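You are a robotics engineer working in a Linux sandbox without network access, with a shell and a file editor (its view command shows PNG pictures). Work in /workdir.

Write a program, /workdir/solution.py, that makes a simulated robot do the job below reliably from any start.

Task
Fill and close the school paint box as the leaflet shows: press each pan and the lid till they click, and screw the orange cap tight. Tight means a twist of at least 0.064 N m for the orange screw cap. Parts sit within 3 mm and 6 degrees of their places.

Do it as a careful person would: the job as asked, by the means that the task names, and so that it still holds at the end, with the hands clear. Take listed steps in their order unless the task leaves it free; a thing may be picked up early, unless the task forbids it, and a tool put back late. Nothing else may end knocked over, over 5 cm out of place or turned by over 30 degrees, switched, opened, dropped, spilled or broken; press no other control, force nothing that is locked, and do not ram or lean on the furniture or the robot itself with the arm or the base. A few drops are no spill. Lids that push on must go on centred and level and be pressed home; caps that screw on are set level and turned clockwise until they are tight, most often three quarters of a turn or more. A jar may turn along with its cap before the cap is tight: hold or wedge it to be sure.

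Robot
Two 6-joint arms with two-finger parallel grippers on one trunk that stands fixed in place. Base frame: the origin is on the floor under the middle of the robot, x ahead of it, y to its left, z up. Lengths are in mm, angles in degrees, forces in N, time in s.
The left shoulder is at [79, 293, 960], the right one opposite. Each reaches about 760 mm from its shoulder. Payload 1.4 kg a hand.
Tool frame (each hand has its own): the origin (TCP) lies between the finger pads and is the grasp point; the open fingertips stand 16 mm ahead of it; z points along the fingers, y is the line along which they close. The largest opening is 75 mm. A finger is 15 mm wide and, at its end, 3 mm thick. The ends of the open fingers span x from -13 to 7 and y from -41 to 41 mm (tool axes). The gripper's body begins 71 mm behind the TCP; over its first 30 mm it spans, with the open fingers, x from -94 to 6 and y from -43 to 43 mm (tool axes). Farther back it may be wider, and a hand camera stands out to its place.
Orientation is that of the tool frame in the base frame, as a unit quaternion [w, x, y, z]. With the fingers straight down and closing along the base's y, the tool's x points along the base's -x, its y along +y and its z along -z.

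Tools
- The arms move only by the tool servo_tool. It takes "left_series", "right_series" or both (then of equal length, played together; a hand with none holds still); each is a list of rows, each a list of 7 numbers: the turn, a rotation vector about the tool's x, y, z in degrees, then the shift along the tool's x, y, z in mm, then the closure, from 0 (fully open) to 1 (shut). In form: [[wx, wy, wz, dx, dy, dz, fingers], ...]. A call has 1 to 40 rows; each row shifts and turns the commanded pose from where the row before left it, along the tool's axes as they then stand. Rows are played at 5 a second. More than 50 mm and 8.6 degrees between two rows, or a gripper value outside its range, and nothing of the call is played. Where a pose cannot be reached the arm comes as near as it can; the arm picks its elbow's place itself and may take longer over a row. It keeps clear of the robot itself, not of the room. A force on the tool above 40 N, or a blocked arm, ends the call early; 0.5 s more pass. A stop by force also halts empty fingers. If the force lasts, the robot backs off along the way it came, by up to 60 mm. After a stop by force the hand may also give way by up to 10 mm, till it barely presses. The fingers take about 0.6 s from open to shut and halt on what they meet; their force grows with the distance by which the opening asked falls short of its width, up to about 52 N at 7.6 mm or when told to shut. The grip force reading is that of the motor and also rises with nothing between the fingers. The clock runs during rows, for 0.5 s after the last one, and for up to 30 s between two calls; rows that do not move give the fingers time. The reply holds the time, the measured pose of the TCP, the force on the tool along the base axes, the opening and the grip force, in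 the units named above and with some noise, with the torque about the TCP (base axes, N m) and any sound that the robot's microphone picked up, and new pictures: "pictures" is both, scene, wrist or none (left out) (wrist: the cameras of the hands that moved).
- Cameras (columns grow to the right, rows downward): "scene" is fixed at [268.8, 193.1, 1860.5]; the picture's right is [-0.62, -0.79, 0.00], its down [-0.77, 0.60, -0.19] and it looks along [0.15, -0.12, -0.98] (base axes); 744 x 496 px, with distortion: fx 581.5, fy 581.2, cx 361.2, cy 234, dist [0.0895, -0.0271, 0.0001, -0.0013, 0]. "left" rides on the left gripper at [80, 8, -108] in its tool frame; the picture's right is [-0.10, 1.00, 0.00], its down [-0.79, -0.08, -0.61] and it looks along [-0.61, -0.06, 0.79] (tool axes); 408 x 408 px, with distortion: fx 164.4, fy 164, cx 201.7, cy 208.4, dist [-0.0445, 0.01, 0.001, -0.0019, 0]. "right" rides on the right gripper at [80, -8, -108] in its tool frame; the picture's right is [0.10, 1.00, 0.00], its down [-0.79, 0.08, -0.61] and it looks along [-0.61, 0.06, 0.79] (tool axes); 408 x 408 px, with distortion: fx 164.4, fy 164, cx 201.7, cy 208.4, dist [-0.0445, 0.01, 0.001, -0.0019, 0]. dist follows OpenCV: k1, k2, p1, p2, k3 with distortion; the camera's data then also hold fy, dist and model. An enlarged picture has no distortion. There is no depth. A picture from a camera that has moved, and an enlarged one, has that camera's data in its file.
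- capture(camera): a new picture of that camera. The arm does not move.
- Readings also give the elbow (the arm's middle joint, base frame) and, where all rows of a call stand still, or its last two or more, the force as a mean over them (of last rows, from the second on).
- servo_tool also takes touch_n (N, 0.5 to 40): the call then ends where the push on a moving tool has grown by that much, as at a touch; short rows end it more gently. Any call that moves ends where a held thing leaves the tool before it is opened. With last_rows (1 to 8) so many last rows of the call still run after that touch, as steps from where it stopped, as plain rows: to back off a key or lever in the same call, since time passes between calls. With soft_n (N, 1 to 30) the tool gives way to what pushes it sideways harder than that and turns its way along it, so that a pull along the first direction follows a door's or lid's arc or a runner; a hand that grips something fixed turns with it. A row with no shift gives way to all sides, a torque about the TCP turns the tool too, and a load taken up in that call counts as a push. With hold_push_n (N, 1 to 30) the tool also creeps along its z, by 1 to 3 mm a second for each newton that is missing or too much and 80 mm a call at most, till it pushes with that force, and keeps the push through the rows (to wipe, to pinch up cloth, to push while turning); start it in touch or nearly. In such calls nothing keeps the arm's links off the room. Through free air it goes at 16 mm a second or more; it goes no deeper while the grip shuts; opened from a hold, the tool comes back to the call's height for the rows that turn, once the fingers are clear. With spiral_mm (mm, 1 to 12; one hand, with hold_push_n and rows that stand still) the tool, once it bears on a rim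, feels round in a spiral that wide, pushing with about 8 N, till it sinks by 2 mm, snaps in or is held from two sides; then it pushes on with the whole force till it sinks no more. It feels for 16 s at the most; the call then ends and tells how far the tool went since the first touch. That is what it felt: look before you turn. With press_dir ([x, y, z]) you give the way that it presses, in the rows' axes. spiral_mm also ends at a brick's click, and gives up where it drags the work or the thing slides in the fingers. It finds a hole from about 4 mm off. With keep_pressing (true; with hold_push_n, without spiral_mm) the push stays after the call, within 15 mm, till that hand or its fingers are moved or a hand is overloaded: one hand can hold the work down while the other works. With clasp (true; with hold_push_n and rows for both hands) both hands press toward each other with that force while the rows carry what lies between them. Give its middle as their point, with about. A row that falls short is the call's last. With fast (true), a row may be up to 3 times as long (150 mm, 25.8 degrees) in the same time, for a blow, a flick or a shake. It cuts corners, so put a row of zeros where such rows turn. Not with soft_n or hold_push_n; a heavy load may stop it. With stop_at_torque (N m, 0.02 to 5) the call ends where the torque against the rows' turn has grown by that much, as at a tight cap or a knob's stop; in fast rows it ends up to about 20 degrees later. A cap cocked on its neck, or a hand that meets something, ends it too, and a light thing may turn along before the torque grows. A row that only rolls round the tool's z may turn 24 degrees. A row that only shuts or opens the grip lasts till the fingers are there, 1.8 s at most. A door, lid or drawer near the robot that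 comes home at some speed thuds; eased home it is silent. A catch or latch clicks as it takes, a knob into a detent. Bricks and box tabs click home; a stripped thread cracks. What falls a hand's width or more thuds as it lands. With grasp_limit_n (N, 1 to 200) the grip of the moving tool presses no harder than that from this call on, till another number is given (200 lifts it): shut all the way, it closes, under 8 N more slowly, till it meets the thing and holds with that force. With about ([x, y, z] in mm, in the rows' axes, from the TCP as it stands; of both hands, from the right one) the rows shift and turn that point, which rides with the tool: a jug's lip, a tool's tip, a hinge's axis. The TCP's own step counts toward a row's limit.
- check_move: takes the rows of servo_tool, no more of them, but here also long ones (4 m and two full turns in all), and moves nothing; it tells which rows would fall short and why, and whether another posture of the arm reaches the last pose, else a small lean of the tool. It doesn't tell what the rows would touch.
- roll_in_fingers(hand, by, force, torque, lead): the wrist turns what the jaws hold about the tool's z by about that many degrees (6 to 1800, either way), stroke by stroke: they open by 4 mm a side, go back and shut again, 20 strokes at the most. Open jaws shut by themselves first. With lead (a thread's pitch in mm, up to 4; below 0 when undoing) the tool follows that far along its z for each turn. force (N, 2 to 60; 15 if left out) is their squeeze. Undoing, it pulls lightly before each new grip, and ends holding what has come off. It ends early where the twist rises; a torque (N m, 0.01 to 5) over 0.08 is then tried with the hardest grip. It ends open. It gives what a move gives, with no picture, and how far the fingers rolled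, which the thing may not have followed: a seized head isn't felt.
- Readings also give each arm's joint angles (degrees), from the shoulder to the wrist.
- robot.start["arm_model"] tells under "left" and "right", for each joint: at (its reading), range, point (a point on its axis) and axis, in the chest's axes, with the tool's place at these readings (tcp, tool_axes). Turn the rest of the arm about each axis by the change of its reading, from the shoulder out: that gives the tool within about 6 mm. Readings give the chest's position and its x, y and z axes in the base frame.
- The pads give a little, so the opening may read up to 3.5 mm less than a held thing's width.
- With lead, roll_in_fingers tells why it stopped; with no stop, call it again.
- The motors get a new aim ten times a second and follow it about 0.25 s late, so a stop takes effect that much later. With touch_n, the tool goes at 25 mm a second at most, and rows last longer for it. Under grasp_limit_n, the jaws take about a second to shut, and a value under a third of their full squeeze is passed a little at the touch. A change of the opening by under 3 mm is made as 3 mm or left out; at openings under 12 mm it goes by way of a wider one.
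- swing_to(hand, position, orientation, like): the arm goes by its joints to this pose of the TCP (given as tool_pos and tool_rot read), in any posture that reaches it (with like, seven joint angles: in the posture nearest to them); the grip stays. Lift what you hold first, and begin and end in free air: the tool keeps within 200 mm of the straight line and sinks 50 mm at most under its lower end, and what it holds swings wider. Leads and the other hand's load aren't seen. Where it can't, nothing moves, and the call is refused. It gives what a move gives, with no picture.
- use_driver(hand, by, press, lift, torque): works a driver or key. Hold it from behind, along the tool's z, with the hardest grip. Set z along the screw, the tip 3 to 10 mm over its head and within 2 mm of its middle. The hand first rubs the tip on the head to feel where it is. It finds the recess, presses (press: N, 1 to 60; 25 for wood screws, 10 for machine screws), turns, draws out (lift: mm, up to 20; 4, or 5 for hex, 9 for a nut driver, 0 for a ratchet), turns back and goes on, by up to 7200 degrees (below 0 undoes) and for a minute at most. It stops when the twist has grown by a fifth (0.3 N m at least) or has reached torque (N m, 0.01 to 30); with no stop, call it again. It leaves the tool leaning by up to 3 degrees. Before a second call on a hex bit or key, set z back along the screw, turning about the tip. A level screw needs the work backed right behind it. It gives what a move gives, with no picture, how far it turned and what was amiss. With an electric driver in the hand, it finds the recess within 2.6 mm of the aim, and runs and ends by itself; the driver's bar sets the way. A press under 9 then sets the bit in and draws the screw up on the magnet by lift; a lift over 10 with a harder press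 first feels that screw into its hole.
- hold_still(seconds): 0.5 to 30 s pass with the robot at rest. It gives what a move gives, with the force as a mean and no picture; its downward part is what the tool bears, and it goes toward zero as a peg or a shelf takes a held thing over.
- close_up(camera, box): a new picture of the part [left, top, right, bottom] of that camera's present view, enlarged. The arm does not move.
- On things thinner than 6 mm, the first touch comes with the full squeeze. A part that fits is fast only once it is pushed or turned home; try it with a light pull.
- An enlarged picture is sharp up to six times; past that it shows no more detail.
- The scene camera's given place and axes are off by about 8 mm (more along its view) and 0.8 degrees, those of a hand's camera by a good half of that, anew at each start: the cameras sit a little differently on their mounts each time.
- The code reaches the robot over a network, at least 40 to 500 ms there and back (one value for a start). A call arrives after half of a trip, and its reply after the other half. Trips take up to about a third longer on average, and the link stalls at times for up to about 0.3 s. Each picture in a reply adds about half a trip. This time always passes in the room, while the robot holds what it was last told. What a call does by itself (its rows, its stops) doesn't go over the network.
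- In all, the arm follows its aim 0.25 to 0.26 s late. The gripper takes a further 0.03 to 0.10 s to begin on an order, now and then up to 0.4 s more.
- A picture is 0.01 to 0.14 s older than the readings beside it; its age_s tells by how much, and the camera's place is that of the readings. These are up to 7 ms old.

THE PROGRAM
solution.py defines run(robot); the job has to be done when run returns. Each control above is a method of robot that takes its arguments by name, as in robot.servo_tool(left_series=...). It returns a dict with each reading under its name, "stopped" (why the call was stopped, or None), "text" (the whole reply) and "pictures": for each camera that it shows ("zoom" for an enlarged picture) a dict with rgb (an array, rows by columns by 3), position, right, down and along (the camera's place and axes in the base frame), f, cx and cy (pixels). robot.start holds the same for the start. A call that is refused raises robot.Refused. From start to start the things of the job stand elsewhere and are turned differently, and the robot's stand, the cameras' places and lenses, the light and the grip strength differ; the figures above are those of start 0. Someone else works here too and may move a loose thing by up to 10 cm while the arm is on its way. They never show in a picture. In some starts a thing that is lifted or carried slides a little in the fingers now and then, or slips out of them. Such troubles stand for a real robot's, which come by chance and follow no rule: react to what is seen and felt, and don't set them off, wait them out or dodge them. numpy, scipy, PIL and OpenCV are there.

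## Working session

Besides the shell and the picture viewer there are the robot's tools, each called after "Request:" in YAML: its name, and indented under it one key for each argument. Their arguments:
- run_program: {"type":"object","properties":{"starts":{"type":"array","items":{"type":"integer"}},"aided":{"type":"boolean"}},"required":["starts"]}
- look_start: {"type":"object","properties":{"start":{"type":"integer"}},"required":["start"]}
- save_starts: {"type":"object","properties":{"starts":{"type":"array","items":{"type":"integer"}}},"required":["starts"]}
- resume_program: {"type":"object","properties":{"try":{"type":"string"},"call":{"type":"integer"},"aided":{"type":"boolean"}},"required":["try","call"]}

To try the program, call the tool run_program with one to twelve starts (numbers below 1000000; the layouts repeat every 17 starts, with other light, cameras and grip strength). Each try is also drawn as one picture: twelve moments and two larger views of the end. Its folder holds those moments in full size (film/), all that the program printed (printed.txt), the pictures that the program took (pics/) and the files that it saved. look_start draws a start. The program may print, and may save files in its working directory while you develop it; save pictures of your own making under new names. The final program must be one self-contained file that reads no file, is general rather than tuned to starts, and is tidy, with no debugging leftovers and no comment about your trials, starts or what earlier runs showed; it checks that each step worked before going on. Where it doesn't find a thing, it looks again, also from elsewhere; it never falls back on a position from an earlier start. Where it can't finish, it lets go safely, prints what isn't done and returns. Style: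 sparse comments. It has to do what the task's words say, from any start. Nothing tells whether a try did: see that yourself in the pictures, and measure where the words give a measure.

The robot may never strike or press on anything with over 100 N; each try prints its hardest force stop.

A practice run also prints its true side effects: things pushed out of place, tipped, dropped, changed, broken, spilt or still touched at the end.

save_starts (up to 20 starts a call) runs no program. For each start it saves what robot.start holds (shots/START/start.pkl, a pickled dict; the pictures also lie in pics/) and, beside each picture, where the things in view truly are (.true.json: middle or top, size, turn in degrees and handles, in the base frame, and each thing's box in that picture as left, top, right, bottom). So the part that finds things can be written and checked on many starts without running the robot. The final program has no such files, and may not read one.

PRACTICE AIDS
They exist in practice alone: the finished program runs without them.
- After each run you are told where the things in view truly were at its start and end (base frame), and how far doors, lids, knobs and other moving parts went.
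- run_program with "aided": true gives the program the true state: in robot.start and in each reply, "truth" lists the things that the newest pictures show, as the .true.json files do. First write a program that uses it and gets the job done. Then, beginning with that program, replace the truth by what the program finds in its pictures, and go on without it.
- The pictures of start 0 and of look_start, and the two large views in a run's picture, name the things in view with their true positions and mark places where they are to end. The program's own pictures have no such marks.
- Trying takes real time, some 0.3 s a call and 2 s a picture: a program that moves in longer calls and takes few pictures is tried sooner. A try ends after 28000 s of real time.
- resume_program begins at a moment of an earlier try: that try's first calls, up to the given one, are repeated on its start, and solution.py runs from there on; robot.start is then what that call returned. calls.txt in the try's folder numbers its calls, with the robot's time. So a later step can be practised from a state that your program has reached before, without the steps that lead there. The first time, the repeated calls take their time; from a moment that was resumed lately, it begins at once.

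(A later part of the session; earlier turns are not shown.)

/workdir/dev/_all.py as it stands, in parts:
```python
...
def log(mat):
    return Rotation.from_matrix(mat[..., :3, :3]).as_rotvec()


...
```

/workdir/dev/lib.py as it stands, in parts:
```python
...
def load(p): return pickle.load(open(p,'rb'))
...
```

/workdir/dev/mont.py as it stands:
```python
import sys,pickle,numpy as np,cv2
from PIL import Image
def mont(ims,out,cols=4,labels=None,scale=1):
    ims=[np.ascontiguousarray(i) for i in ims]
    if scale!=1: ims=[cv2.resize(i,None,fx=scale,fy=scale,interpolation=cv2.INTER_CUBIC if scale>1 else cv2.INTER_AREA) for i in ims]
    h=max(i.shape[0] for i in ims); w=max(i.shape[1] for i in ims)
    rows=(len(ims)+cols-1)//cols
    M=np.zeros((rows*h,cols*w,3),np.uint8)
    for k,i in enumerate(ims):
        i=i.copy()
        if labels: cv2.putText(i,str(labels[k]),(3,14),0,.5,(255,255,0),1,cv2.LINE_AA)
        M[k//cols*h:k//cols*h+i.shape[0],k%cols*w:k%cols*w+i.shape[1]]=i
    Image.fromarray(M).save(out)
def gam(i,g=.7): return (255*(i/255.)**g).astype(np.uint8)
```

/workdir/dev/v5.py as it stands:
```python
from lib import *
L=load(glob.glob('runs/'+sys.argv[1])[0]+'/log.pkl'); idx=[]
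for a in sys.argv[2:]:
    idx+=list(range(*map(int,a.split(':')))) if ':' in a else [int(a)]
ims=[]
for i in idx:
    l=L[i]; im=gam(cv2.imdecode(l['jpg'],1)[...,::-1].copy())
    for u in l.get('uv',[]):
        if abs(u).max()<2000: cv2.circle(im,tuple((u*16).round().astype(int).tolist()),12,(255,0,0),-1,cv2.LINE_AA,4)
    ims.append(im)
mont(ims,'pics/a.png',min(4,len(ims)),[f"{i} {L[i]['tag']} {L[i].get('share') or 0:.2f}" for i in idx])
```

```bash
cd /workdir && awk '/\[1640\|405\]/,0' runs/031_start70/trace.txt | grep -v 'box [lr] \|hold \|slid' | cut -c1-130 | head -44; python dev/v5.py 031_start70 404 407 410 412 413 414 415 416 419 422 426 428; cat > dev/t2.py <<'E'
from lib import *
L=load('runs/'+sys.argv[1]+'/log.pkl')
for i in range(int(sys.argv[3]),int(sys.argv[4])):
    for t in L[i]['truth'] or []:
        if sys.argv[2] in t['name']: print(i,round(L[i]['time']),L[i]['tag'],{k:v for k,v in t.items() if k in('middle','top','yaw','tilt')})
E
python dev/t2.py 031_start70 well 398 418
```

```text
[1640|405]   turned (False, 9) 30.8 [-2.1 -0.8  2.5] [ 6. -5.  4.]
[1640|405]   let_go 50.0 [-2.1 -0.8  2.5] [ 6. -5.  4.] at [ 29.8 -87.3  37.6] yaw -7 w 30.8
[1646|407]    seat cap 1 0.9 50 [-0.1  0.3 -0.1 -1.2  0.4  0. ]
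[1660|408]   !! right ['turn_cap', 'tighten', 'advance'] ['stops so far: 6', 'stopped in row 10 (right hand): the torque grew by t
[1660|408]   turned (True, 8) 30.5 [7.7 3.9 0.5] [-3.  3. -7.]
[1660|408]   let_go 50.0 [7.7 3.9 0.5] [-3.  3. -7.] at [ 31.8 -88.7  38.6] yaw -3 w 30.5
[1666|410]    seat cap 1 0.91 50 [ 0.3  0.2 -0.1 -1.4  0.5 -0. ]
[1687|411]   !! right ['turn_cap', 'tighten', 'advance'] ['stops so far: 6', 'stopped in row 9 (right hand): the torque grew by th
[1687|411]   turned (True, 7) 30.5 [3.  1.8 0.6] [ 1.  1. -1.]
[1687|411]   let_go 50.0 [3.  1.8 0.6] [ 1.  1. -1.] at [ 30.4 -87.8  38.9] yaw 5 w 30.5
[1693|413]    seat cap 1 0.91 50 [ 0.3  0.2 -0.4 -1.4  0.5 -0. ]
[1707|414]   !! right ['turn_cap', 'tighten', 'advance'] ['stops so far: 6', 'stopped in row 3 (right hand): the torque grew by th
[1707|414]   turned (True, 1) 30.0 [-8.6 -2.6  1.4] [ 3. -8. -7.]
[1707|414]   let_go 50.0 [-8.6 -2.6  1.4] [ 3. -8. -7.] at [ 35.8 -92.6  45. ] yaw 53 w 30.0
[1711|416]    seat cap 1 0.09 50 [-0.   0.1  0.6  0.1 -0.   0. ]
[1711|416] ** SETBACK cap the cap is not on its neck advance persist fit_in
[1714|416]  look_again cap [ 39.3 -87.8  28.1]
[1728|422]    seat cap 3 0.05 150 [ 0.  -0.4 -0.3 -0.  -0.   0. ]
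[1728|422]    track views_of<look_in_box 0.82 65 [ 7.1 -2.4  7.  -0.5  0.5  0. ] open 75.1
[1728|422]    track views_of<look_in_box 0.86 64 [ 7.  -2.5  7.  -0.5  0.5 -0. ] open 75.1
[1728|422]    track views_of<look_in_box 0.84 64 [ 7.  -2.5  7.1 -0.5  0.6 -0. ] open 75.1
[1728|422]    track views_of<look_in_box 0.97 56 [ 6.4 -2.3  6.5  0.3 -0.6 -2.9] open 75.1
[1728|422]    track views_of<look_in_box 0.97 55 [ 6.4 -2.2  6.4  0.2 -0.7  3.4] open 75.1
[1728|422]    track views_of<look_in_box 0.97 55 [ 6.5 -2.   5.8  0.1 -0.6 -5.8] open 75.1
[1728|422]    track views_of<look_in_box 0.85 65 [ 6.9 -3.2  7.1  0.3  1.3  0. ] open 75.1
[1728|422]    track views_of<look_in_box 0.85 65 [ 6.9 -3.2  7.1  0.3  1.3  0. ] open 75.1
[1728|422]    track views_of<look_in_box 0.85 65 [ 6.9 -3.2  7.1  0.3  1.3  0. ] open 75.1
[1728|422]   in_box True [ 45.5 -90.7  35.6] [ -2.4  -0.1 100. ]
[1728|422] plan right at [ 45.5 -90.7  35.6] w 31.7 tilt 36 cost 4.7 g [ 0.  10.  13.1] askew 0 margin 6
[1731|424]    track find<take 0.86 64 [ 0.1  0.2  0.  -0.4 -0.6  0.1] open 47.0
[1737|425]    track find<take 0.81 64 [ 0.8  1.5  0.4 -0.4  0.1  0. ] open 47.0
[1742|426]    track find<take 0.8 64 [-0.7  0.5  0.1  0.1 -0.1  0. ] open 47.0
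[1747|427]    track find<take 0.79 65 [-0.1 -0.5  0.2  0.   0.   0. ] open 47.0
[1751|428]  taken 30.8 paint []
[1751|428]  bring insert [ 39. -88.  59.] tilt 37 up [0. 0. 1.]
[1760|432]   offset line_up [-0.7  1.3 -1.9  0.2  0.4 -0.1] F [3.8 1.3 1.4]
[1764|434]   offset line_up [-0.8  1.   0.3  0.1  0.1  0.3] F [ 0.9 -0.3 -0.5]
[1767|436]   offset line_up [-0.1  0.8  0.2  0.1 -0.1  0.2] F [-0.2 -0.8  0.2]
[1770|438]   offset line_up [ 0.7  0.8  2.3  0.1 -0.  -0.1] F [ 0.2 -0.6  0.3]
[1776|440]   offset feel_in [-0.6 -0.3 -4.9 -0.1  0.1 -0.1] F [-0.4 -0.6  2. ]
[1780|442]   offset feel_in [-0.4 -0.4 -4.6 -0.  -0.1 -0. ] F [ 0.  -0.2  2.3]
[1785|444]   offset feel_in [-2.6 -1.4 -5.5 -0.2  0.2  0.1] F [-2.6 -1.5  1.3]
[1789|446]   offset feel_in [-0.2 -0.4 -4.7  0.   0.   0.1] F [-0.2 -0.3  1.4]
[1793|448]   offset feel_in [-0.3 -0.4 -4.6  0.  -0.   0.2] F [0.7 0.1 1.5]
398 1572 seat_seen<tighten {'yaw': -178.0, 'tilt': 0}
399 1580 sight_box<turn_cap {'yaw': -178.0, 'tilt': 0}
400 1598 sight_box<seat_seen {'yaw': -180.0, 'tilt': 0}
401 1598 seat_seen<tighten {'yaw': -180.0, 'tilt': 0}
402 1607 sight_box<turn_cap {'yaw': -180.0, 'tilt': 0}
403 1626 sight_box<seat_seen {'yaw': 179.0, 'tilt': 0}
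404 1626 seat_seen<tighten {'yaw': 179.0, 'tilt': 0}
405 1631 sight_box<turn_cap {'yaw': 179.0, 'tilt': 0}
406 1646 sight_box<seat_seen {'yaw': 178.0, 'tilt': 0}
407 1646 seat_seen<tighten {'yaw': 178.0, 'tilt': 0}
408 1651 sight_box<turn_cap {'yaw': 178.0, 'tilt': 0}
409 1666 sight_box<seat_seen {'yaw': 180.0, 'tilt': 0}
410 1666 seat_seen<tighten {'yaw': 180.0, 'tilt': 0}
411 1674 sight_box<turn_cap {'yaw': 180.0, 'tilt': 0}
412 1693 sight_box<seat_seen {'yaw': 179.0, 'tilt': 0}
413 1693 seat_seen<tighten {'yaw': 179.0, 'tilt': 0}
414 1698 sight_box<turn_cap {'yaw': 179.0, 'tilt': 0}
415 1711 sight_box<seat_seen {'yaw': -179.0, 'tilt': 0}
416 1711 seat_seen<tighten {'yaw': -179.0, 'tilt': 0}
417 1717 sight_box<views_of {'yaw': -179.0, 'tilt': 0}
```

View /workdir/pics/a.png

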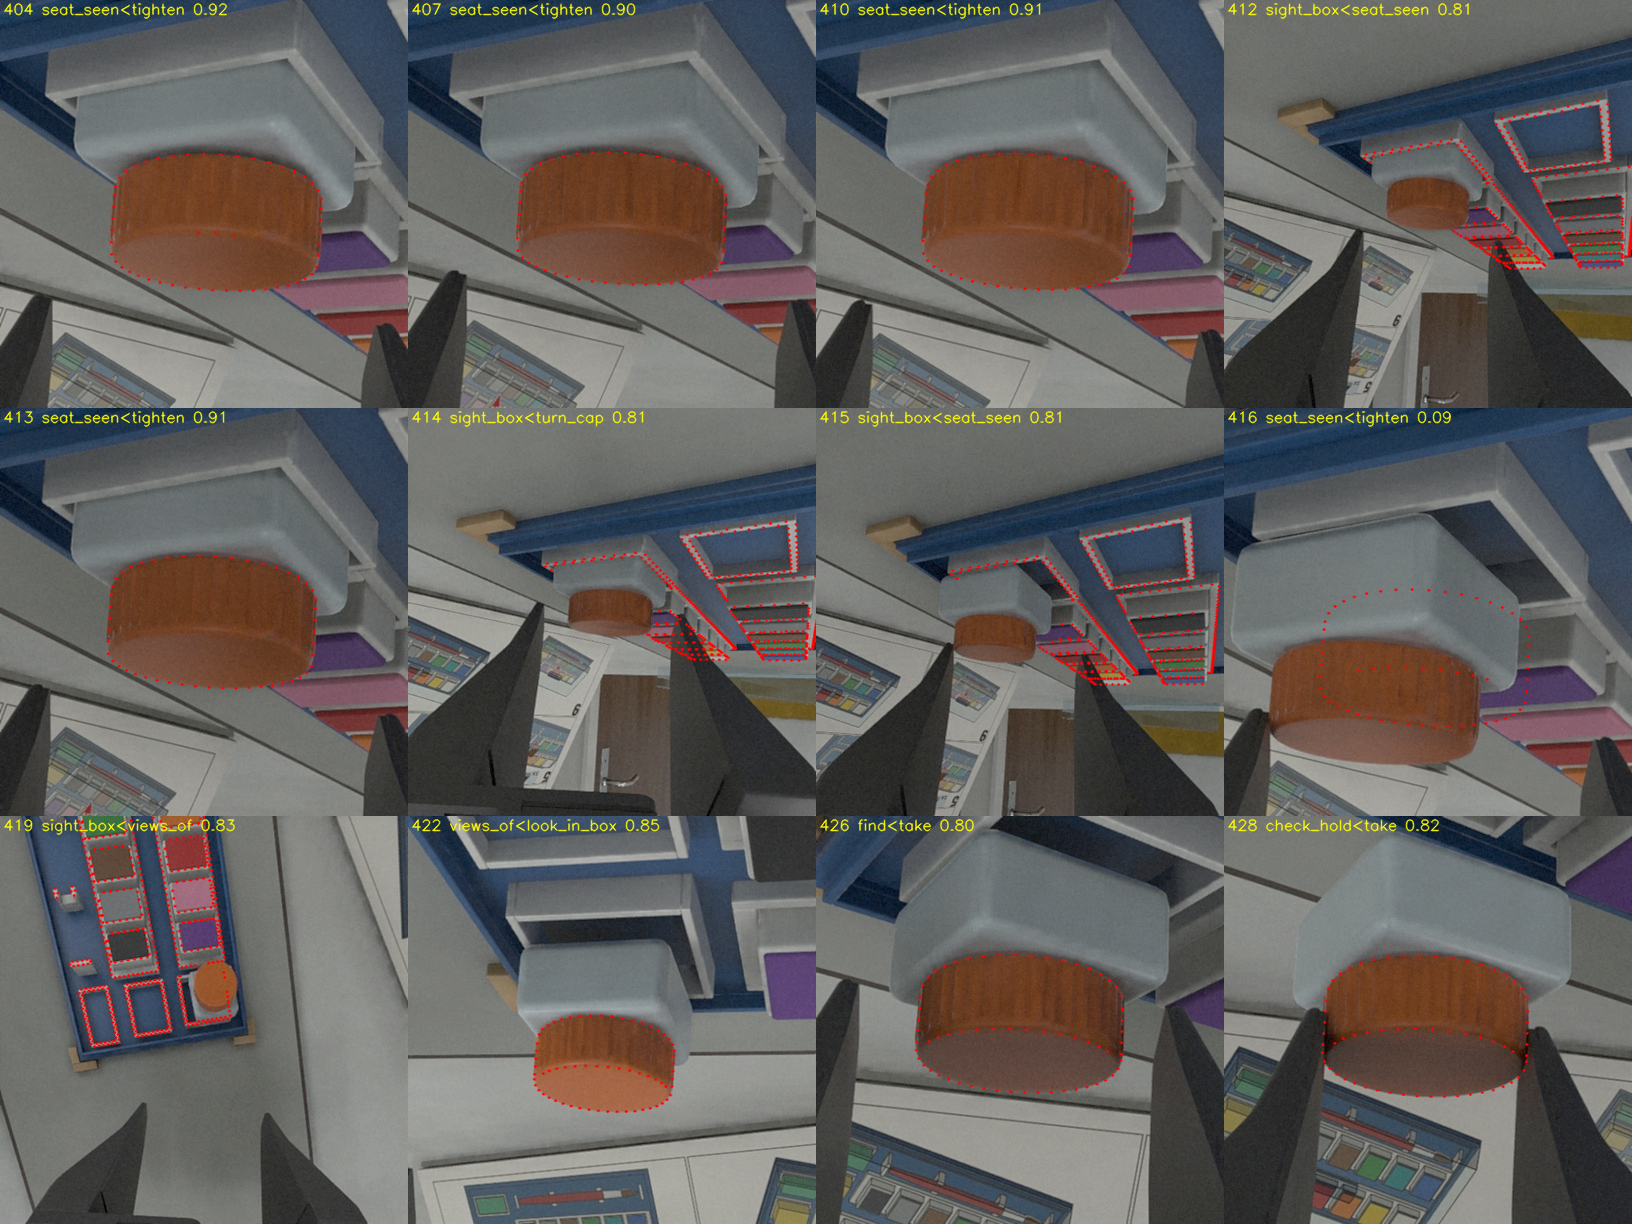

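```bash
cd /workdir; wc -l src/*.py; cat src/70_job.py
```

```text
    29 src/00_head.py
   137 src/10_geom.py
   101 src/15_calib.py
   170 src/20_view.py
    40 src/25_hand.py
    61 src/30_box.py
    58 src/35_terrain.py
   217 src/40_shapes.py
   144 src/45_search.py
   153 src/46_spot.py
   271 src/50_arm.py
   102 src/55_grasp.py
    16 src/57_steps.py
   108 src/58_plan.py
   284 src/60_bench.py
   420 src/70_job.py
  2311 total


# ---------------------------------------------------------------- the job

HOVER = 3.0  # how far above the rim of its place a part is lined up
PUSHES = (7, 14, 20, 26)
THREAD = 3.0  # how far the cap sinks as it is screwed down
CAP_TIPS, CAP_OPENING = 25.0, 50.0  # the fingertips' height and the opening between two strokes on the cap
TAPS = [0.62 * np.sqrt(k) * rot(Z, 2.4 * k) @ X for k in (0, *range(18))]  # where it is aimed on each further try


def widest_opening(tool, width, terrain, gaps):
    """The widest of the openings, each a gap more than the width, at which the fingers meet nothing new."""
    room = [terrain.clearance(apply(tool, hand_points(width + extra))) for extra in (0, *gaps)]
    fitting = itertools.takewhile(lambda k: room[k + 1] > min(room[0] - 1, 0), range(len(gaps)))
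    return min(width + gaps[max(fitting, default=0)], OPEN)


def lift_for(shape):
    """How far a part is lifted to be clear of what stands around it. A large one dips farther as the arm sags."""
    return max(29, 0.45 * norm(shape.half))


def behind_box(point):
    return point[0] > BOX_HALF[0] and abs(point[1]) < BOX_HALF[1] + 30


def is_in_place(place, step):
    shape, miss = step.shape, place[:3, 3] - step.goal[:3, 3]
    if shape in (CAP, BRUSH):
        angle = np.arccos(min(place[:3, 2] @ step.goal[:3, 2], 1))
    else:
        angle = angle_between(place[:3, :3], step.goal[:3, :3], shape.turns)
    return norm(miss[:2]) < 3 and -5 < miss[2] < 2.5 and angle < min(6 * DEG, 3 / shape.half.max())


class Job:
    """Carries out the leaflet's steps. failed, pokes and heard concern the step in hand, views the part that is held."""

    def __init__(self, robot):
        self.bench, self.done = Bench(robot), {}
        self.failed, self.pokes, self.heard, self.views = [], 0, 0, []

    @property
    def clicked(self):
        return self.bench.arms[0].clicked_since(self.heard)

    def carry_out(self):
        self.bench.start_up()
        self.bench.survey()
        for step in STEPS[len(PAINTS):]:
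            self.persist(self.bring_forward, step)
        for step in STEPS:
            if step.shape is LID:
                self.review()
            self.fit_in(step)

    def review(self):
        """Makes sure that all parts have stayed in their places."""
        for step in STEPS[:-1]:
            part = self.done[step.name]
            if step.shape is PAN and sum(self.bench.clicks) < len(PAINTS):
                with contextlib.suppress(Setback):
                    self.poke(part, step)
            elif step.shape not in (PAN, WELL):
                arm = self.bench.nearest_arm(part.spot)
                self.bench.go_and_see(arm, part.spot, 230)
                if self.seat_seen(arm, part, part.pose).share < 0.8:
                    part.home = False
                    self.fit_in(step, self.done.pop(step.name))

    def fit_in(self, step, doubted=None):
        self.done[step.name] = self.persist(self.advance, step, doubted)

    def persist(self, attempt, step, doubted=None):
        """Repeats an attempt with the step's part until it is through, recovering from setbacks. Returns the part."""
        bench, part = self.bench, doubted
        self.failed, self.pokes, self.heard = [], 0, len(bench.clicks)
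        for _ in range(20):
            try:
                if doubted:
                    self.recover(part, step)
                part, doubted = part if self.clicked and part else bench.held() or bench.part_for(step), None
                if attempt(part, step):
                    return part
            except Setback:
                doubted = part
        raise Failure(f"the {step.name} does not go in")

    def bring_forward(self, part, step):
        """Takes a part away from behind the box, where the pans would hide it."""
        if part.holder or behind_box(part.spot):
            self.transfer(part, step, False)
        return not part.holder and not behind_box(part.spot)

    def advance(self, part, step):
        """One transfer, push or twist that gets the part nearer to being home."""
        if self.shows_bottom(part) and not part.holder:
            part.pose, part.paints = part.pose @ pose(rot(X, np.pi)), []
        if self.clicked and step.shape in CLICKING and not part.holder:
            part.pose, part.home = step.goal, True
        elif part.holder or self.pokes > 2 or not is_in_place(part.pose, step):
            self.pokes = 0
            self.transfer(part, step, part.shape is not PAN or bool(part.paints))
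        elif step.shape in CLICKING:
            self.pokes += 1
            self.poke(part, step)
        elif step.shape is CAP:
            self.tighten(part, step)
        else:
            part.pose, part.home = step.goal, True
        return part.home

    def shows_bottom(self, part):
        """A pan that looks white is upside down if the white one is in already, or if it will not click."""
        return part.looks_white and not self.clicked and (bool(self.done) or self.pokes > 2)

    def transfer(self, part, step, direct):
        """Takes a part to its goal, if it may go there direct, or to a spot on the board from which that is easier."""
        plan = self.plan_for(part, step)
        if not part.holder and not self.take(part, plan, step, direct):
            return
        cost, goal = plan.to_goal(part.holder, part.hold, part.width)
        direct = direct or bool(part.paints)
        direct &= part is self.bench.part_for(step) and not self.shows_bottom(part) and cost <= min(plan.to_spot(part)[0], 99)
        if not (direct and self.insert(part, plan, step, goal)):
            self.put_down(part, plan)

    def plan_for(self, part, step):
        for arm in self.bench.arms:
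            arm.cal.unpin()
        return Plan(self.bench.arms, self.bench.terrain(part), part.shape, step.goal, self.bench.shunned)

    def recover(self, part, step):
        """Gets the hands into free air, and finds out where the part is."""
        seated = self.clicked and step.shape in CLICKING
        if part.holder and (seated or part.shortfall > 6):
            part.pose, part.holder = part.holder.tool @ part.hold, None
        for arm in self.bench.arms:
            if not arm.parked:
                if part.holder is not arm and arm.asked == 0:
                    arm.let_go(min(max(arm.opening + 6, 20), OPEN))
                arm.slide(raised(arm.tool, lift_for(part.shape) + 6), pace=12, may_stop=True)
        if not part.holder and not seated:
            self.bench.look_again(part)

    def find(self, arm, part, place, first=False):
        """The pose in which the arm's camera sees a part that is expected about a place, at its last known height."""
        sight = unit(place[:3, 3] - arm.cal.camera(arm.q)[:3, 3])
        place = moved(place, sight * (part.spot[2] - place[2, 3]) * sight[2] / (sight[2] ** 2 + 0.15))
        spread, clarity = sigmas((4, 4, 2), (2, 2, 5)), part.shape.clarity
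        model = unhidden(part.shape, self.bench.terrain(part))
        view = arm.look(apply(place, part.shape.corners), 12 if first else 6)
        fit = track(part.shape, view, place, spread, Z, model)
        if first and fit.share < 0.65 * clarity:
            view = arm.look(apply(place, part.shape.corners), 30)
            fit = max(fit, track(part.shape, view, place, 1.5 * spread, Z, model, 25), key=lambda each: each.share)
        stranger = Part(part.shape, fit.pose)
        stranger.note_paint(view, fit.pose)
        if fit.share < 0.5 * clarity or (norm(gap(place, fit.pose)[:3]) > 10 and part.unlikeness(stranger) > 0.1):
            raise Setback("the part is not where it was")
        part.paints += stranger.paints
        return fit.pose

    def take(self, part, plan, step, direct):
        """Picks a part up. Returns False if, seen from close by, it lies so that another grasp is needed."""
        _, arm, expected, grasp, hold, part.width = plan.first_grasp(part.pose, direct, self.failed)
        self.failed.append((arm, expected @ grasp))
        opening = widest_opening(expected @ grasp, part.width, plan.roomy, (7, 10, 14))
        self.bench.use(arm).travel(backed(expected @ grasp, 32), self.bench.airspace(), opening=opening)
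        if over_box(part.spot):
            self.bench.sight_box(arm, part.spot, 110)
        place = self.find(arm, part, expected, True)
        if norm(gap(expected, place)[3:]) > 12 * DEG or arm.room(place @ grasp)[1] < -4:
            part.pose = place
            return False
        for height in (12, 0, 0):
            if norm(gap(arm.tool, place @ grasp)[:3]) < 1.2:
                break
            arm.slide(backed(place @ grasp, height), pace=10 if height else 4)
            arm.settle(1.0)
            place = self.find(arm, part, place)
        arm.grip(0, grasp_limit_n=step.grip)
        part.pose, part.holder, self.views = place, arm, []
        if abs(part.shortfall - 1.5) > 4.5:
            part.holder = None
            arm.let_go(opening)
            raise Setback("the fingers missed the part")
        part.hold = part.first_hold = part.taken_hold = moved(hold, gap(hold, inv(arm.tool) @ place) * (1, 0, 1, 0, 1, 0))
        lifted = raised(arm.cal.tool(arm.goal), lift_for(part.shape))
        too_near_leaflet = max(apply(place, LID.corners)[:, 0].max() - 95, 0) * (part.shape is LID)
        arm.slide(lifted, moved(lifted, -too_near_leaflet * X), pace=12)
        self.check_hold(part)
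        self.failed.pop()
        return True

    def check_hold(self, part):
        """Measures how the part sits between the fingers, from the latest pictures since it last slid.

        Unless they clearly show otherwise, it is taken to be where it was gripped; it slides only as its weight pulls it.
        """
        arm, shape, model = part.holder, part.shape, unhidden(part.shape, self.bench.terrain(), True)
        if part.shortfall > 6:
            raise Setback("the part has slipped out")
        view = arm.look(apply(arm.tool @ part.hold, shape.corners), 7)
        view.cam, view.frame = arm.cal.mount(), view.tool
        sight = unit(part.hold[:3, 3] - view.eye)
        across = np.r_[np.cross(Y, sight), 0, 0, 0]
        along = np.r_[sight * (1, 0, 1) * (2 if shape in (PAN, WELL, CAP) else 0.5), 0, 0, 0]
        spread = np.diag(sigmas(0.4, (0.7, 2.5, 0.7)) ** 2) + np.outer(across, across) + np.outer(along, along)
        steady = Fit(model, [view], part.hold, spread, (1.5, 1, 0.7))
        if steady.share < 0.8 * shape.clarity:
            up = np.r_[view.tool[2, :3] * (1, 0, 1), 0, 0, 0]
            loose = spread + 16 * np.outer(up, up) + np.diag(sigmas(0, (0, 8, 0)) ** 2)
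            slid = track(shape, view, part.hold, loose, Y, model)
            clearer = slid.share > 0.6 * shape.clarity and slid.merit > steady.merit + 0.2 * steady.count
            if clearer and gap(part.taken_hold, slid.pose) @ up < 3:
                part.hold, part.first_hold, self.views = slid.pose, slid.pose, []
        self.views = self.views[-3:] + [view]
        part.hold = Fit(model, self.views, part.hold, spread, (1.5, 1, 0.7), part.first_hold).pose

    def bring(self, part, place):
        carried = apply(part.hold, part.shape.rim)
        part.holder.travel(place @ inv(part.hold), self.bench.airspace(), carried, above=lift_for(part.shape) - 9)
        part.holder.settle(4.0, 2)
        self.check_hold(part)

    def release(self, part, terrain, gaps):
        """Lets go and rises in stages, opening wider as the room allows, so that nothing is lifted along."""
        arm, terrain = part.holder, terrain.widened(2)
        part.pose, part.holder = arm.tool @ part.hold, None
        arm.let_go(widest_opening(arm.tool, part.width, terrain, gaps), 1.5 if self.clicked else 0.7)
        for height in (5, 7, 20):
            wedged = arm.opening > arm.asked + 1.5
            wider = widest_opening(arm.tool, part.width, terrain, gaps)
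            arm.rise(height, opening=max(wider, arm.opening + 4 if wedged else arm.asked))

    def put_down(self, part, plan):
        arm = part.holder
        arm.cal.unpin()
        place = plan.to_spot(part)[1]
        self.bring(part, raised(place, lift_for(part.shape) - 5))
        arm.slide(raised(place, 3) @ inv(part.hold), pace=6)
        arm.touch_down()
        if (arm.tool @ part.hold)[2, 3] > place[2, 3] + 6.5 and len(plan.spots):
            self.bench.shunned.add(apply(place, part.shape.corners))
            raise Setback("something is in the way")
        self.release(part, plan.terrain, (7, 10, 16))
        part.pose = raised(part.pose, place[2, 3] - part.spot[2])
        if np.sort(abs(part.pose[2, :3]))[1] > 0.12:
            self.bench.look_again(part)

    def offset(self, part, place):
        """The step from where the held part is seen to be to the given pose."""
        self.check_hold(part)
        view = self.bench.sight_box(part.holder, place[:3, 3], max(75, norm(part.shape.half)), False)
        miss = gap(view.tool @ part.hold, place)
        if norm(miss[:3]) > 25:
            raise Setback("the part is far off its place")
        return miss

    def insert(self, part, plan, step, goal):
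        """Sets the held part into its place, presses it if it has to click, and lets go. Returns whether it went in."""
        arm, aims, above = part.holder, iter(TAPS), raised(goal, lift_for(part.shape))
        self.bring(part, above)
        if not any(self.bench.sight_box(arm, goal[:3, 3], radius).sure for radius in (110, 170)):
            return False
        for _ in range(3):
            if not np.isfinite(plan.to_goal(arm, part.hold, part.width)[0]):
                break
            arm.slide(above @ inv(part.hold))
            arm.settle(2.0)
            self.line_up(part, raised(goal, step.depth + HOVER))
            if self.feel_in(part, goal, step.depth, itertools.islice(aims, 6)):
                if part.shape in CLICKING and not self.clicked:
                    arm.press(goal[:3, 3], PUSHES)
                self.release(part, plan.terrain, (3.5, 5, 7, 10))
                part.pose = goal
                if part.shape not in CLICKING and self.seat_seen(arm, part, goal).share < 0.85:
                    raise Setback("the part may not be in its place")
                return True
            arm.slide(raised(arm.tool, lift_for(part.shape) - 10), pace=6)
            self.check_hold(part)
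        return False

    def line_up(self, part, place):
        arm = part.holder
        arm.slide(raised(place, 10) @ inv(part.hold), raised(place, -2) @ inv(part.hold), pace=2.5)
        for _ in range(4):
            miss = self.offset(part, place)
            if abs(miss[:2]).max() < 0.6 and abs(miss[2]) < 2 and abs(miss[3:]).max() * norm(part.shape.half) < 0.8:
                break
            arm.nudge(0.8 * carry_over(place[:3, 3], arm.tool[:3, 3]) @ miss)
            arm.dip(8)

    def feel_in(self, part, goal, depth, aims):
        """Sets the part down lightly, again and again and aiming anew each time, until it sinks past the rim."""
        arm, floor = part.holder, -0.55 * depth
        arm.dip(0, HOVER + depth + 3)
        for aim in (*aims, None):
            miss = self.offset(part, goal)
            if self.clicked or (miss[2] > floor and norm(miss[:2]) < 3):
                return True
            if aim is None or norm(miss[:2]) > 8:
                return False
            floor = min(floor, max(miss[2], -depth - 2) + 0.6 * depth)
            # The part rests on the rim, so its height shows how far off its distance from the camera is.
            sight = unit(goal[:3, 3] - arm.cal.camera(arm.q)[:3, 3])
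            miss[:3] += aim - sight * np.clip(miss[2] + depth, -1.5, 1.5) * sight[2] / (sight[2] ** 2 + 0.4)
            arm.nudge(0.8 * carry_over(goal[:3, 3], arm.tool[:3, 3]) @ (miss * (1, 1, 0, 0, 0, 1)))
            arm.dip(depth + 10)

    def seat_seen(self, arm, part, place):
        """The fit of a part to a place in the box, as the arm's camera sees it from where it is."""
        self.bench.sight_box(arm, place[:3, 3], max(75, norm(part.shape.half)), False)
        return seat_fit(part.shape, self.bench.terrain(part), [arm.look(apply(place, part.shape.corners), 8)], place)

    def poke(self, part, step):
        """Presses a part that lies in its place home, with the shut fingertips."""
        arms, terrain = self.bench.arms, self.bench.terrain().widened(3)
        top = np.r_[step.goal[:2, 3], terrain.at(part.spot)]
        turns = facing(YAWS[:, None], TILTS[TILTS >= 0]).reshape(-1, 3, 3)
        tools = pose(turns, top + 6 * Z - turns @ (3, 0, TIP))
        costs = np.array([strain(arm, tools, 0, terrain, (0, 0), 2) + slant(tools) + arm.parked for arm in arms])
        side, k = np.unravel_index(costs.argmin(), costs.shape)
        if not np.isfinite(costs[side, k]):
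            return
        arm = self.bench.use(arms[side])
        arm.travel(raised(tools[k], 15), self.bench.airspace(), opening=0)
        self.bench.sight_box(arm, top, 110)
        arm.slide(tools[k], pace=4)
        arm.settle()
        arm.touch_down()
        arm.press(top, PUSHES)
        arm.slide(raised(arm.tool, 30), pace=10)
        arm.grip(OPEN)
        if not self.clicked:
            raise Setback("the part does not click")

    def stroke_for(self, cap, axis):
        """The arm and the tool poses about the cap's axis, in clockwise order, that turn it best."""
        terrain, options = self.bench.terrain(cap).widened(1), []
        turns = facing(-np.arange(48)[:, None] * TURN_STEP, TILTS)
        tools = pose(turns, -turns @ NIP)
        tools[..., 2, 3] = CAP_TIPS - (turns[..., 2, :] @ finger_sections(0)[0, :3].reshape(-1, 3).T).min(-1)
        for arm in self.bench.arms:
            worst = costs = strain(arm, axis @ tools, 2 * CAP.half[0], terrain, (0, 12, 18), 4) + slant(tools) / 2
            for length in range(1, 19):
                worst = np.maximum(worst, np.roll(costs, -length, 0))
                first, tilt = np.unravel_index(worst.argmin(), worst.shape)
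                options.append((worst.min() + 16 / length, arm, np.roll(tools[:, tilt], -first, 0)[:length + 1]))
        cost, arm, stroke = min(options, key=lambda option: option[0])
        if not np.isfinite(cost):
            raise Failure("no hand can turn the cap")
        return arm, stroke

    def tighten(self, cap, step):
        """Turns the cap stroke by stroke until it has sunk and twice in a row stops the turn at once."""
        axis, halfway = pose(None, step.goal[:3, 3] * (1, 1, 0)), raised(step.goal, -THREAD / 2)
        arm, stroke = self.stroke_for(cap, axis)
        self.bench.use(arm).travel(raised(axis, 25) @ stroke[0], self.bench.airspace(), opening=CAP_OPENING)
        stops = 0
        for _ in range(30):
            fit = self.seat_seen(arm, cap, halfway)
            if fit.share < 0.6:
                raise Setback("the cap is not on its neck")
            cap.pose, axis = pose(None, fit.pose[:3, 3]), pose(None, fit.pose[:3, 3] * (1, 1, 0))
            if stops > 1 and cap.spot[2] < halfway[2, 3] + 0.3:
                arm.rise(20)
                cap.home = True
                return
            stopped, turned = self.turn_cap(arm, axis @ stroke, cap)
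            stops = stops + 1 if stopped and turned < 4 else 0
            arm.let_go(CAP_OPENING)
            arm.rise(14)
            arm.follow(arm.cal.joints(raised(axis, 14) @ stroke[:max(turned, 1)][::-1])[0])
        raise Failure("the cap does not get tight")

    def turn_cap(self, arm, stroke, cap):
        """One stroke with a light push. Returns whether the twist stopped it, and after how many of its poses."""
        for height in (12, 0):
            arm.slide(raised(stroke[0], height), pace=6)
            arm.settle(1.0)
        self.bench.sight_box(arm, cap.spot, 75, False)
        arm.slide(stroke[0], pace=6)
        arm.settle()
        if arm.grip(0, may_stop=True, grasp_limit_n=20) or abs(arm.opening + 1.2 - 2 * CAP.half[0]) > 2:
            return False, 0
        start, commands = arm.tool, []
        for arm.goal in arm.cal.joints(stroke)[0]:
            commands.append(arm.goal + arm.trim + arm.load(-3 * Z, cap.spot))
        arm.play(commands[:1] * 2)
        stop = arm.play(commands[1:] + commands[-1:] * 2, may_stop=True, stop_at_torque=0.16)
        return "torque" in (stop or ""), round(-gap(start, arm.tool)[5] / (TURN_STEP * DEG))

    def left_to_do(self):
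        return [step for step in STEPS if step.name not in self.done]

    def stand_clear(self):
        """Puts down whatever is still held, and takes the arms away."""
        troubles, part = (Failure, Setback, self.bench.robot.Refused), self.bench.held()
        if part:
            with contextlib.suppress(*troubles):
                self.put_down(part, self.plan_for(part, self.left_to_do()[0]))
        for arm in self.bench.arms:
            if arm.asked == 0:
                with contextlib.suppress(*troubles):
                    arm.touch_down()
                    arm.let_go(min(arm.opening + 8, OPEN))
            with contextlib.suppress(*troubles):
                self.bench.park(arm)


def run(robot):
    job = Job(robot)
    try:
        job.carry_out()
    except (Failure, Setback, robot.Refused) as reason:
        print(f"Stopped: {reason}. Not done:", ", ".join(step.name for step in job.left_to_do()))
    job.stand_clear()
```

```bash
cd /workdir; cat src/50_arm.py
```

```text
# ---------------------------------------------------------------- one arm

STIFFNESS = np.array([80e3, 80e3, 80e3, 10e3, 10e3, 10e3])  # N mm per radian
JOINT_LOW, JOINT_HIGH = np.array([[-100, -25, 25, -76, -75, -113], [100, 100, 160, 76, 75, 113]]) * DEG
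# The corners of the gripper's body and of its camera, and how far each has to stay from the middle of the trunk.
BULK = np.r_[corners((-96, -46, -105), (8, 46, -66)), corners((80, -20, -124), (101, 20, -99))]
KEEP_OFF = np.repeat((175.0, 152.0), 8)


def camera_pose(pic):
    axes = Rotation.from_matrix(np.transpose([pic["right"], pic["down"], pic["along"]]))
    return pose(axes.as_matrix(), pic["position"])


def between(a, b, shares):
    step, shares = gap(a, b), np.asarray(shares)[:, None]
    return pose(Rotation.from_rotvec(shares * step[3:]).as_matrix() @ a[:3, :3], a[:3, 3] + shares * step[:3])


def rows_between(hand, a, b):
    """The fewest rows that lead straight from one joint command to another."""
    for n in itertools.count(1):
        qs = np.linspace(a, b, n + 1)
        tools = chain(hand, qs)[0]
        steps = inv(tools[:-1]) @ tools[1:]
        shifts, turns = steps[:, :3, 3], log(steps) / DEG
        if norm(shifts).max() < 49 and norm(turns).max() < 8.5:
            return list(zip(qs[1:], np.c_[turns, shifts]))


class Arm:
    """Moves and looks with one arm. Poses given to it are true ones, in the box's frame.

    To the shared list clicks it adds 1 for each catch that it hears take, and -1 for each that lets go.
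    """

    def __init__(self, robot, hand, box, clicks):
        self.robot, self.hand, self.clicks = robot, hand, clicks
        self.note(robot.start)
        self.aim, self.asked = self.q, self.opening
        self.goal, self.trim, self.adrift, self.parked = self.q, np.zeros(6), True, False
        self.cal = Calibration(hand, box, inv(self.read) @ camera_pose(robot.start["pictures"][hand]))

    def note(self, reply):
        w, x, y, z = reply[self.hand + "_tool_rot"]
        self.read = pose(Rotation.from_quat([x, y, z, w]).as_matrix(), reply[self.hand + "_tool_pos"])
        self.q = joints(self.hand, self.read)[0]
        self.opening = reply[self.hand + "_gripper_width"]
        self.reply = reply
        self.listen(reply)

    def listen(self, reply):
        heard = " ".join(line for line in reply["text"].splitlines() if line.startswith("heard"))
        self.clicks += [1 if sound == "snap" else -1 for sound, _ in itertools.groupby(re.findall("snap|pop", heard))]

    def clicked_since(self, count):
        return self.clicks[count:][-1:] == [1]

    @property
    def tool(self):
        return self.cal.tool(self.q)

    def room(self, tool):
        """Joint readings for tool poses, and the margin to the arm's limits (mm or degrees; below 0: out of reach)."""
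        q, spare = self.cal.joints(tool)
        bulk = apply(chain(self.hand, q)[0], BULK)[..., :2]
        trunk = (norm(np.maximum(abs(bulk) - (0, 260), 0)) - KEEP_OFF).min(-1)
        return q, np.min([np.minimum(q - JOINT_LOW, JOINT_HIGH - q).min(-1) / DEG, spare, trunk], 0)

    def play(self, qs, opening=None, may_stop=False, **options):
        """Runs through these joint commands, one a row. If it may stop, returns why it did, or None."""
        self.asked = self.asked if opening is None else opening
        closure = float(np.clip(1 - self.asked / OPEN, 0, 1))
        path = [row for a, b in zip([self.aim, *qs], qs) for row in rows_between(self.hand, a, b)]
        for part in batches(path, 40):
            rows = [[*step.round(5).tolist(), closure] for _, step in part]
            self.note(self.robot.servo_tool(**{self.hand + "_series": rows}, **options))
            self.aim = part[-1][0]
            misses = np.array(re.findall(r"short by ([\d.]+) mm and ([\d.]+) deg", self.reply["text"]), float)
            self.adrift |= misses.size > 0
            stop = self.reply["stopped"] or ("out of reach" if (misses > 6).any() else None)
            if stop:
                self.aim, self.goal, self.trim, self.adrift = self.q, self.q, np.zeros(6), True
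                if may_stop:
                    return stop
                raise Setback(stop)
        return None

    def anchor(self):
        """Sets the commanded pose outright: at the start and after a stop it is known only roughly."""
        x, y, z, w = Rotation.from_matrix(self.read[:3, :3]).as_quat().tolist()
        with contextlib.suppress(self.robot.Refused):
            reply = self.robot.swing_to(hand=self.hand, position=self.read[:3, 3].tolist(), orientation=[w, x, y, z],
                                        like=self.reply[self.hand + "_joint angles"])
            self.aim, self.goal, self.trim, self.adrift = self.q, self.q, np.zeros(6), False
            self.note(reply)

    def follow(self, qs, opening=None, rest=1, **options):
        self.goal = qs[-1]
        return self.play(np.r_[qs, [qs[-1]] * rest].reshape(-1, 6) + self.trim if rest else qs + self.trim,
                         opening, **options)

    def line(self, start, end, pace):
        step = gap(start, end)
        n = int(max(norm(step[:3]) / pace, norm(step[3:]) / (7 * DEG))) + 1
        return self.cal.joints(between(start, end, np.arange(1, n + 1) / n))[0]

    def slide(self, *tools, pace=20, **options):
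        """Goes straight from pose to pose, by pace mm a row."""
        stops = (self.cal.tool(self.goal),) + tools
        return self.follow(np.concatenate([self.line(a, b, pace) for a, b in zip(stops, stops[1:])]), **options)

    def settle(self, within=0.7, tries=3):
        """Makes up for what the soft joints fall short of their goal."""
        before = np.inf
        for _ in range(tries):
            distance, angle = norm(gap(self.tool, self.cal.tool(self.goal)).reshape(2, 3))
            if distance < within and angle < 0.8 * DEG:
                break
            if distance > max(18, before - 4):
                self.goal, self.trim = self.q, np.zeros(6)
                raise Setback("something holds the arm up")
            self.trim, before = self.trim + min(0.8, 14 / distance) * (self.goal - self.q), distance
            self.follow([self.goal])

    def nudge(self, step):
        """Adds a small step to all commands that follow."""
        tool = self.cal.tool(self.goal)
        self.trim = self.trim + self.cal.joints(moved(tool, step))[0] - self.cal.joints(tool)[0]

    def load(self, force, at, moment=(0, 0, 0)):
        """How far beyond its goal each joint must be sent for the tool to push with this force at a point."""
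        wrench = np.r_[force, moment + np.cross(at - self.cal.tool(self.goal)[:3, 3], force)]
        return jacobian(self.hand, self.goal).T @ wrench / STIFFNESS

    def press(self, at, forces):
        """Pushes down at a point, harder and harder, until something clicks."""
        goal, trim, count = self.goal, self.trim, len(self.clicks)
        for force in forces:
            self.goal = goal
            self.trim = trim + self.load(-force * Z, at)
            self.follow([goal], rest=2, may_stop=True)
            if self.clicked_since(count):
                break
        self.goal, self.trim = self.q, np.zeros(6)

    def dip(self, height, depth=0.0):
        """Rises by height and sinks slowly to depth below the goal: then friction acts alike each time."""
        tool = self.cal.tool(self.goal)
        levels = np.r_[np.multiply(height, (0.5, 1, 1))[:3 * (height > 0)], np.arange(height - 1.5, -depth, -1.5), -depth]
        self.follow(self.cal.joints(pose(tool[:3, :3], tool[:3, 3] + np.outer(levels, Z)))[0])

    def touch_down(self):
        for _ in range(6):
            height = self.tool[2, 3]
            self.slide(raised(self.cal.tool(self.goal), -5), pace=2.6)
            if height - self.tool[2, 3] < 2.5:
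                break

    def let_go(self, opening, push=0.7):
        """Takes all strain but a light push out of the arm, so that it drags nothing along, and opens the fingers."""
        self.goal = self.q
        self.trim = self.load(-push * Z, self.tool[:3, 3])
        self.follow([self.goal], rest=0, may_stop=True)
        for _ in range(3):
            self.grip(opening, 2, may_stop=True)
            if self.opening > opening - 1.5:
                break
        self.trim = np.zeros(6)

    def rise(self, height, **options):
        self.slide(backed(self.cal.tool(self.goal), height), pace=12, **options)

    def grip(self, opening, rows=1, **options):
        return self.play([self.aim] * rows, opening, **options)

    def look(self, points=None, margin=0.0):
        """An enlarged picture that holds the points, or the whole view."""
        lens, box = self.robot.start["pictures"][self.hand], np.array([0, 0, 408, 408])
        if points is not None:
            local = apply(inv(self.cal.camera(self.q)), np.reshape(points, (-1, 3)))
            depth = np.maximum(local[:, 2:], 20)
            flat = np.clip(local[:, :2] / depth, -1.5, 1.5)
            uv = flat * (1 + lens["dist"][0] * (flat ** 2).sum(1, keepdims=True)) * lens["f"] + (lens["cx"], lens["cy"])
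            pad = margin * lens["f"] / depth * (1 + (flat ** 2).sum(1, keepdims=True))
            low, high = np.clip((uv - pad).min(0), 0, 408), np.clip((uv + pad).max(0), 0, 408)
            half = np.clip((high - low).max() / 2, 34, 204)
            middle = np.clip((low + high) / 2, half, 408 - half)
            box = np.r_[middle - half, middle + half]
        reply = self.robot.close_up(camera=self.hand, box=[int(b) for b in box])
        self.listen(reply)
        pic = reply["pictures"]["zoom"]
        q = joints(self.hand, camera_pose(pic) @ inv(self.cal.seat))[0]
        view = View(pic, self.cal.camera(q))
        view.q, view.arm, view.tool, view.opening = q, self, self.cal.tool(q), self.opening
        view.block_fingers(view.tool, self.opening)
        return view

    def travel(self, tool, terrain, carried=None, opening=None, above=35.0):
        """Goes to a pose in free air. An empty hand that is stopped on the way rises and sets out once more."""
        self.cal.unpin()
        for last in (carried is not None, True):
            if self.adrift:
                self.anchor()
            self.trim = np.zeros(6)
            if not self.follow(self.route(tool, terrain, carried, opening, above), opening, may_stop=not last):
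                return
            self.slide(moved(self.tool, (25, 0, 50)), may_stop=True)

    def route(self, tool, terrain, carried, opening, above):
        """The way by the joints to a pose, with the shoulder raised to stay above everything."""
        end = self.cal.joints(tool)[0]
        rough = self.cal.tool(self.goal + np.linspace(0, 1, 30)[:, None] * (end - self.goal))
        steps = gap(rough[:-1], rough[1:])
        n = int(np.maximum(norm(steps[:, :3]) / 40, norm(steps[:, 3:]) / (8 * DEG)).sum()) + 2
        qs = self.goal + np.linspace(0, 1, n + 1)[:, None] * (end - self.goal)
        points = hand_points(max(self.asked, opening or 0))
        points = points if carried is None else np.r_[points, carried]
        swept = apply(self.cal.tool(qs), points)
        clear = terrain.clearance(swept)
        way = np.r_[0, np.cumsum(norm(np.diff(swept, axis=0)).max(1))]
        wanted = np.minimum(above, np.minimum(clear[0] + 0.5 * way, clear[-1] + 0.5 * (way[-1] - way)))
        lift = np.maximum(wanted - clear, 0)
        lift[1:-1] = np.maximum(lift, 0.6 * ndimage.maximum_filter1d(lift, 3))[1:-1]
        qs[:, 1] -= lift / np.maximum(norm(chain(self.hand, qs)[0][:, :2, 3] - arm_root(self.hand)[:2]) - 60, 120)
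        return qs[1:]

    def vantages(self, target, distance, terrain, slant=20.0, above=25.0):
        """Tool poses that see the target slant degrees off the fingers' direction, their lines of sight and costs."""
        yaw, tilt = np.meshgrid(np.arange(-135, 136, 15), np.arange(-30, 46, 7.5))
        turns = facing(yaw.ravel(), tilt.ravel())
        spot = self.cal.seat[:3, 3] + distance * (rot(Y, -slant * DEG) @ Z)
        tools = pose(turns, target - turns @ spot)
        q, margin = self.room(tools)
        good = (margin > 0) & (terrain.clearance(apply(tools, hand_points(self.asked))) > above)
        sight = unit(target - (tools @ self.cal.seat)[:, :3, 3])
        return tools[good], sight[good], abs(q - self.goal).max(-1)[good] / (300 * DEG) + 1.2 * np.exp(-margin[good] / 10)

    def find_fingers(self):
        """Learns the camera's seat from the open fingers in its picture."""
        mount = self.cal.mount()
        view = self.look(apply(self.tool, finger_sections(OPEN)[:, :3].reshape(-1, 3)), 6)
        view.cam, view.clear[2:-2, 2:-2] = mount, 1
        shift = carry_over(view.eye, np.zeros(3))
        outline = finger_outline(OPEN)
        fit = Fit(lambda *_: outline, [view], np.eye(4), shift @ np.diag(sigmas(5, 0.4) ** 2) @ shift.T,
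                  (8, 6, 4, 3, 2, 1, 0.7, 0.5))
        if fit.share > 0.65:
            self.cal.add_mount(inv(fit.pose) @ mount, shift.T @ fit.info @ shift / 2)
        return fit.share > 0.65

    def find_box(self, view, edges, learn=True):
        """Corrects the view's camera pose by the box's edges in it. Returns whether they were found."""
        shift = carry_over(view.eye, np.zeros(3))
        doubt = shift @ self.cal.doubt(view.q) @ shift.T
        fit = Fit(lambda *_: edges, [view], np.eye(4), 4 * doubt, (4, 3, 2, 1, 1))
        if fit.share < 0.85 and fit.count > 150:
            for start in box_guesses(view, 50, 2.0)[:3]:
                wide = Fit(lambda *_: edges, [view], start, 9 * doubt + np.diag(sigmas(4, 1) ** 2), (8, 6, 4, 2, 1, 1), np.eye(4))
                fit = max(fit, wide, key=lambda f: f.support)
        view.fit = fit
        if fit.share < (0.5 if norm(fit.pose[:3, 3]) < 8 else 0.75) or fit.support < 60:
            return False
        shift = carry_over(view.eye, fit.pose[:3, 3])
        view.cam = inv(fit.pose) @ view.cam
        if learn and fit.share > 0.7:
            self.cal.add_camera(view.q, view.cam, shift.T @ fit.info @ shift)
        view.tool = view.cam @ inv(self.cal.mount())
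        return True
```

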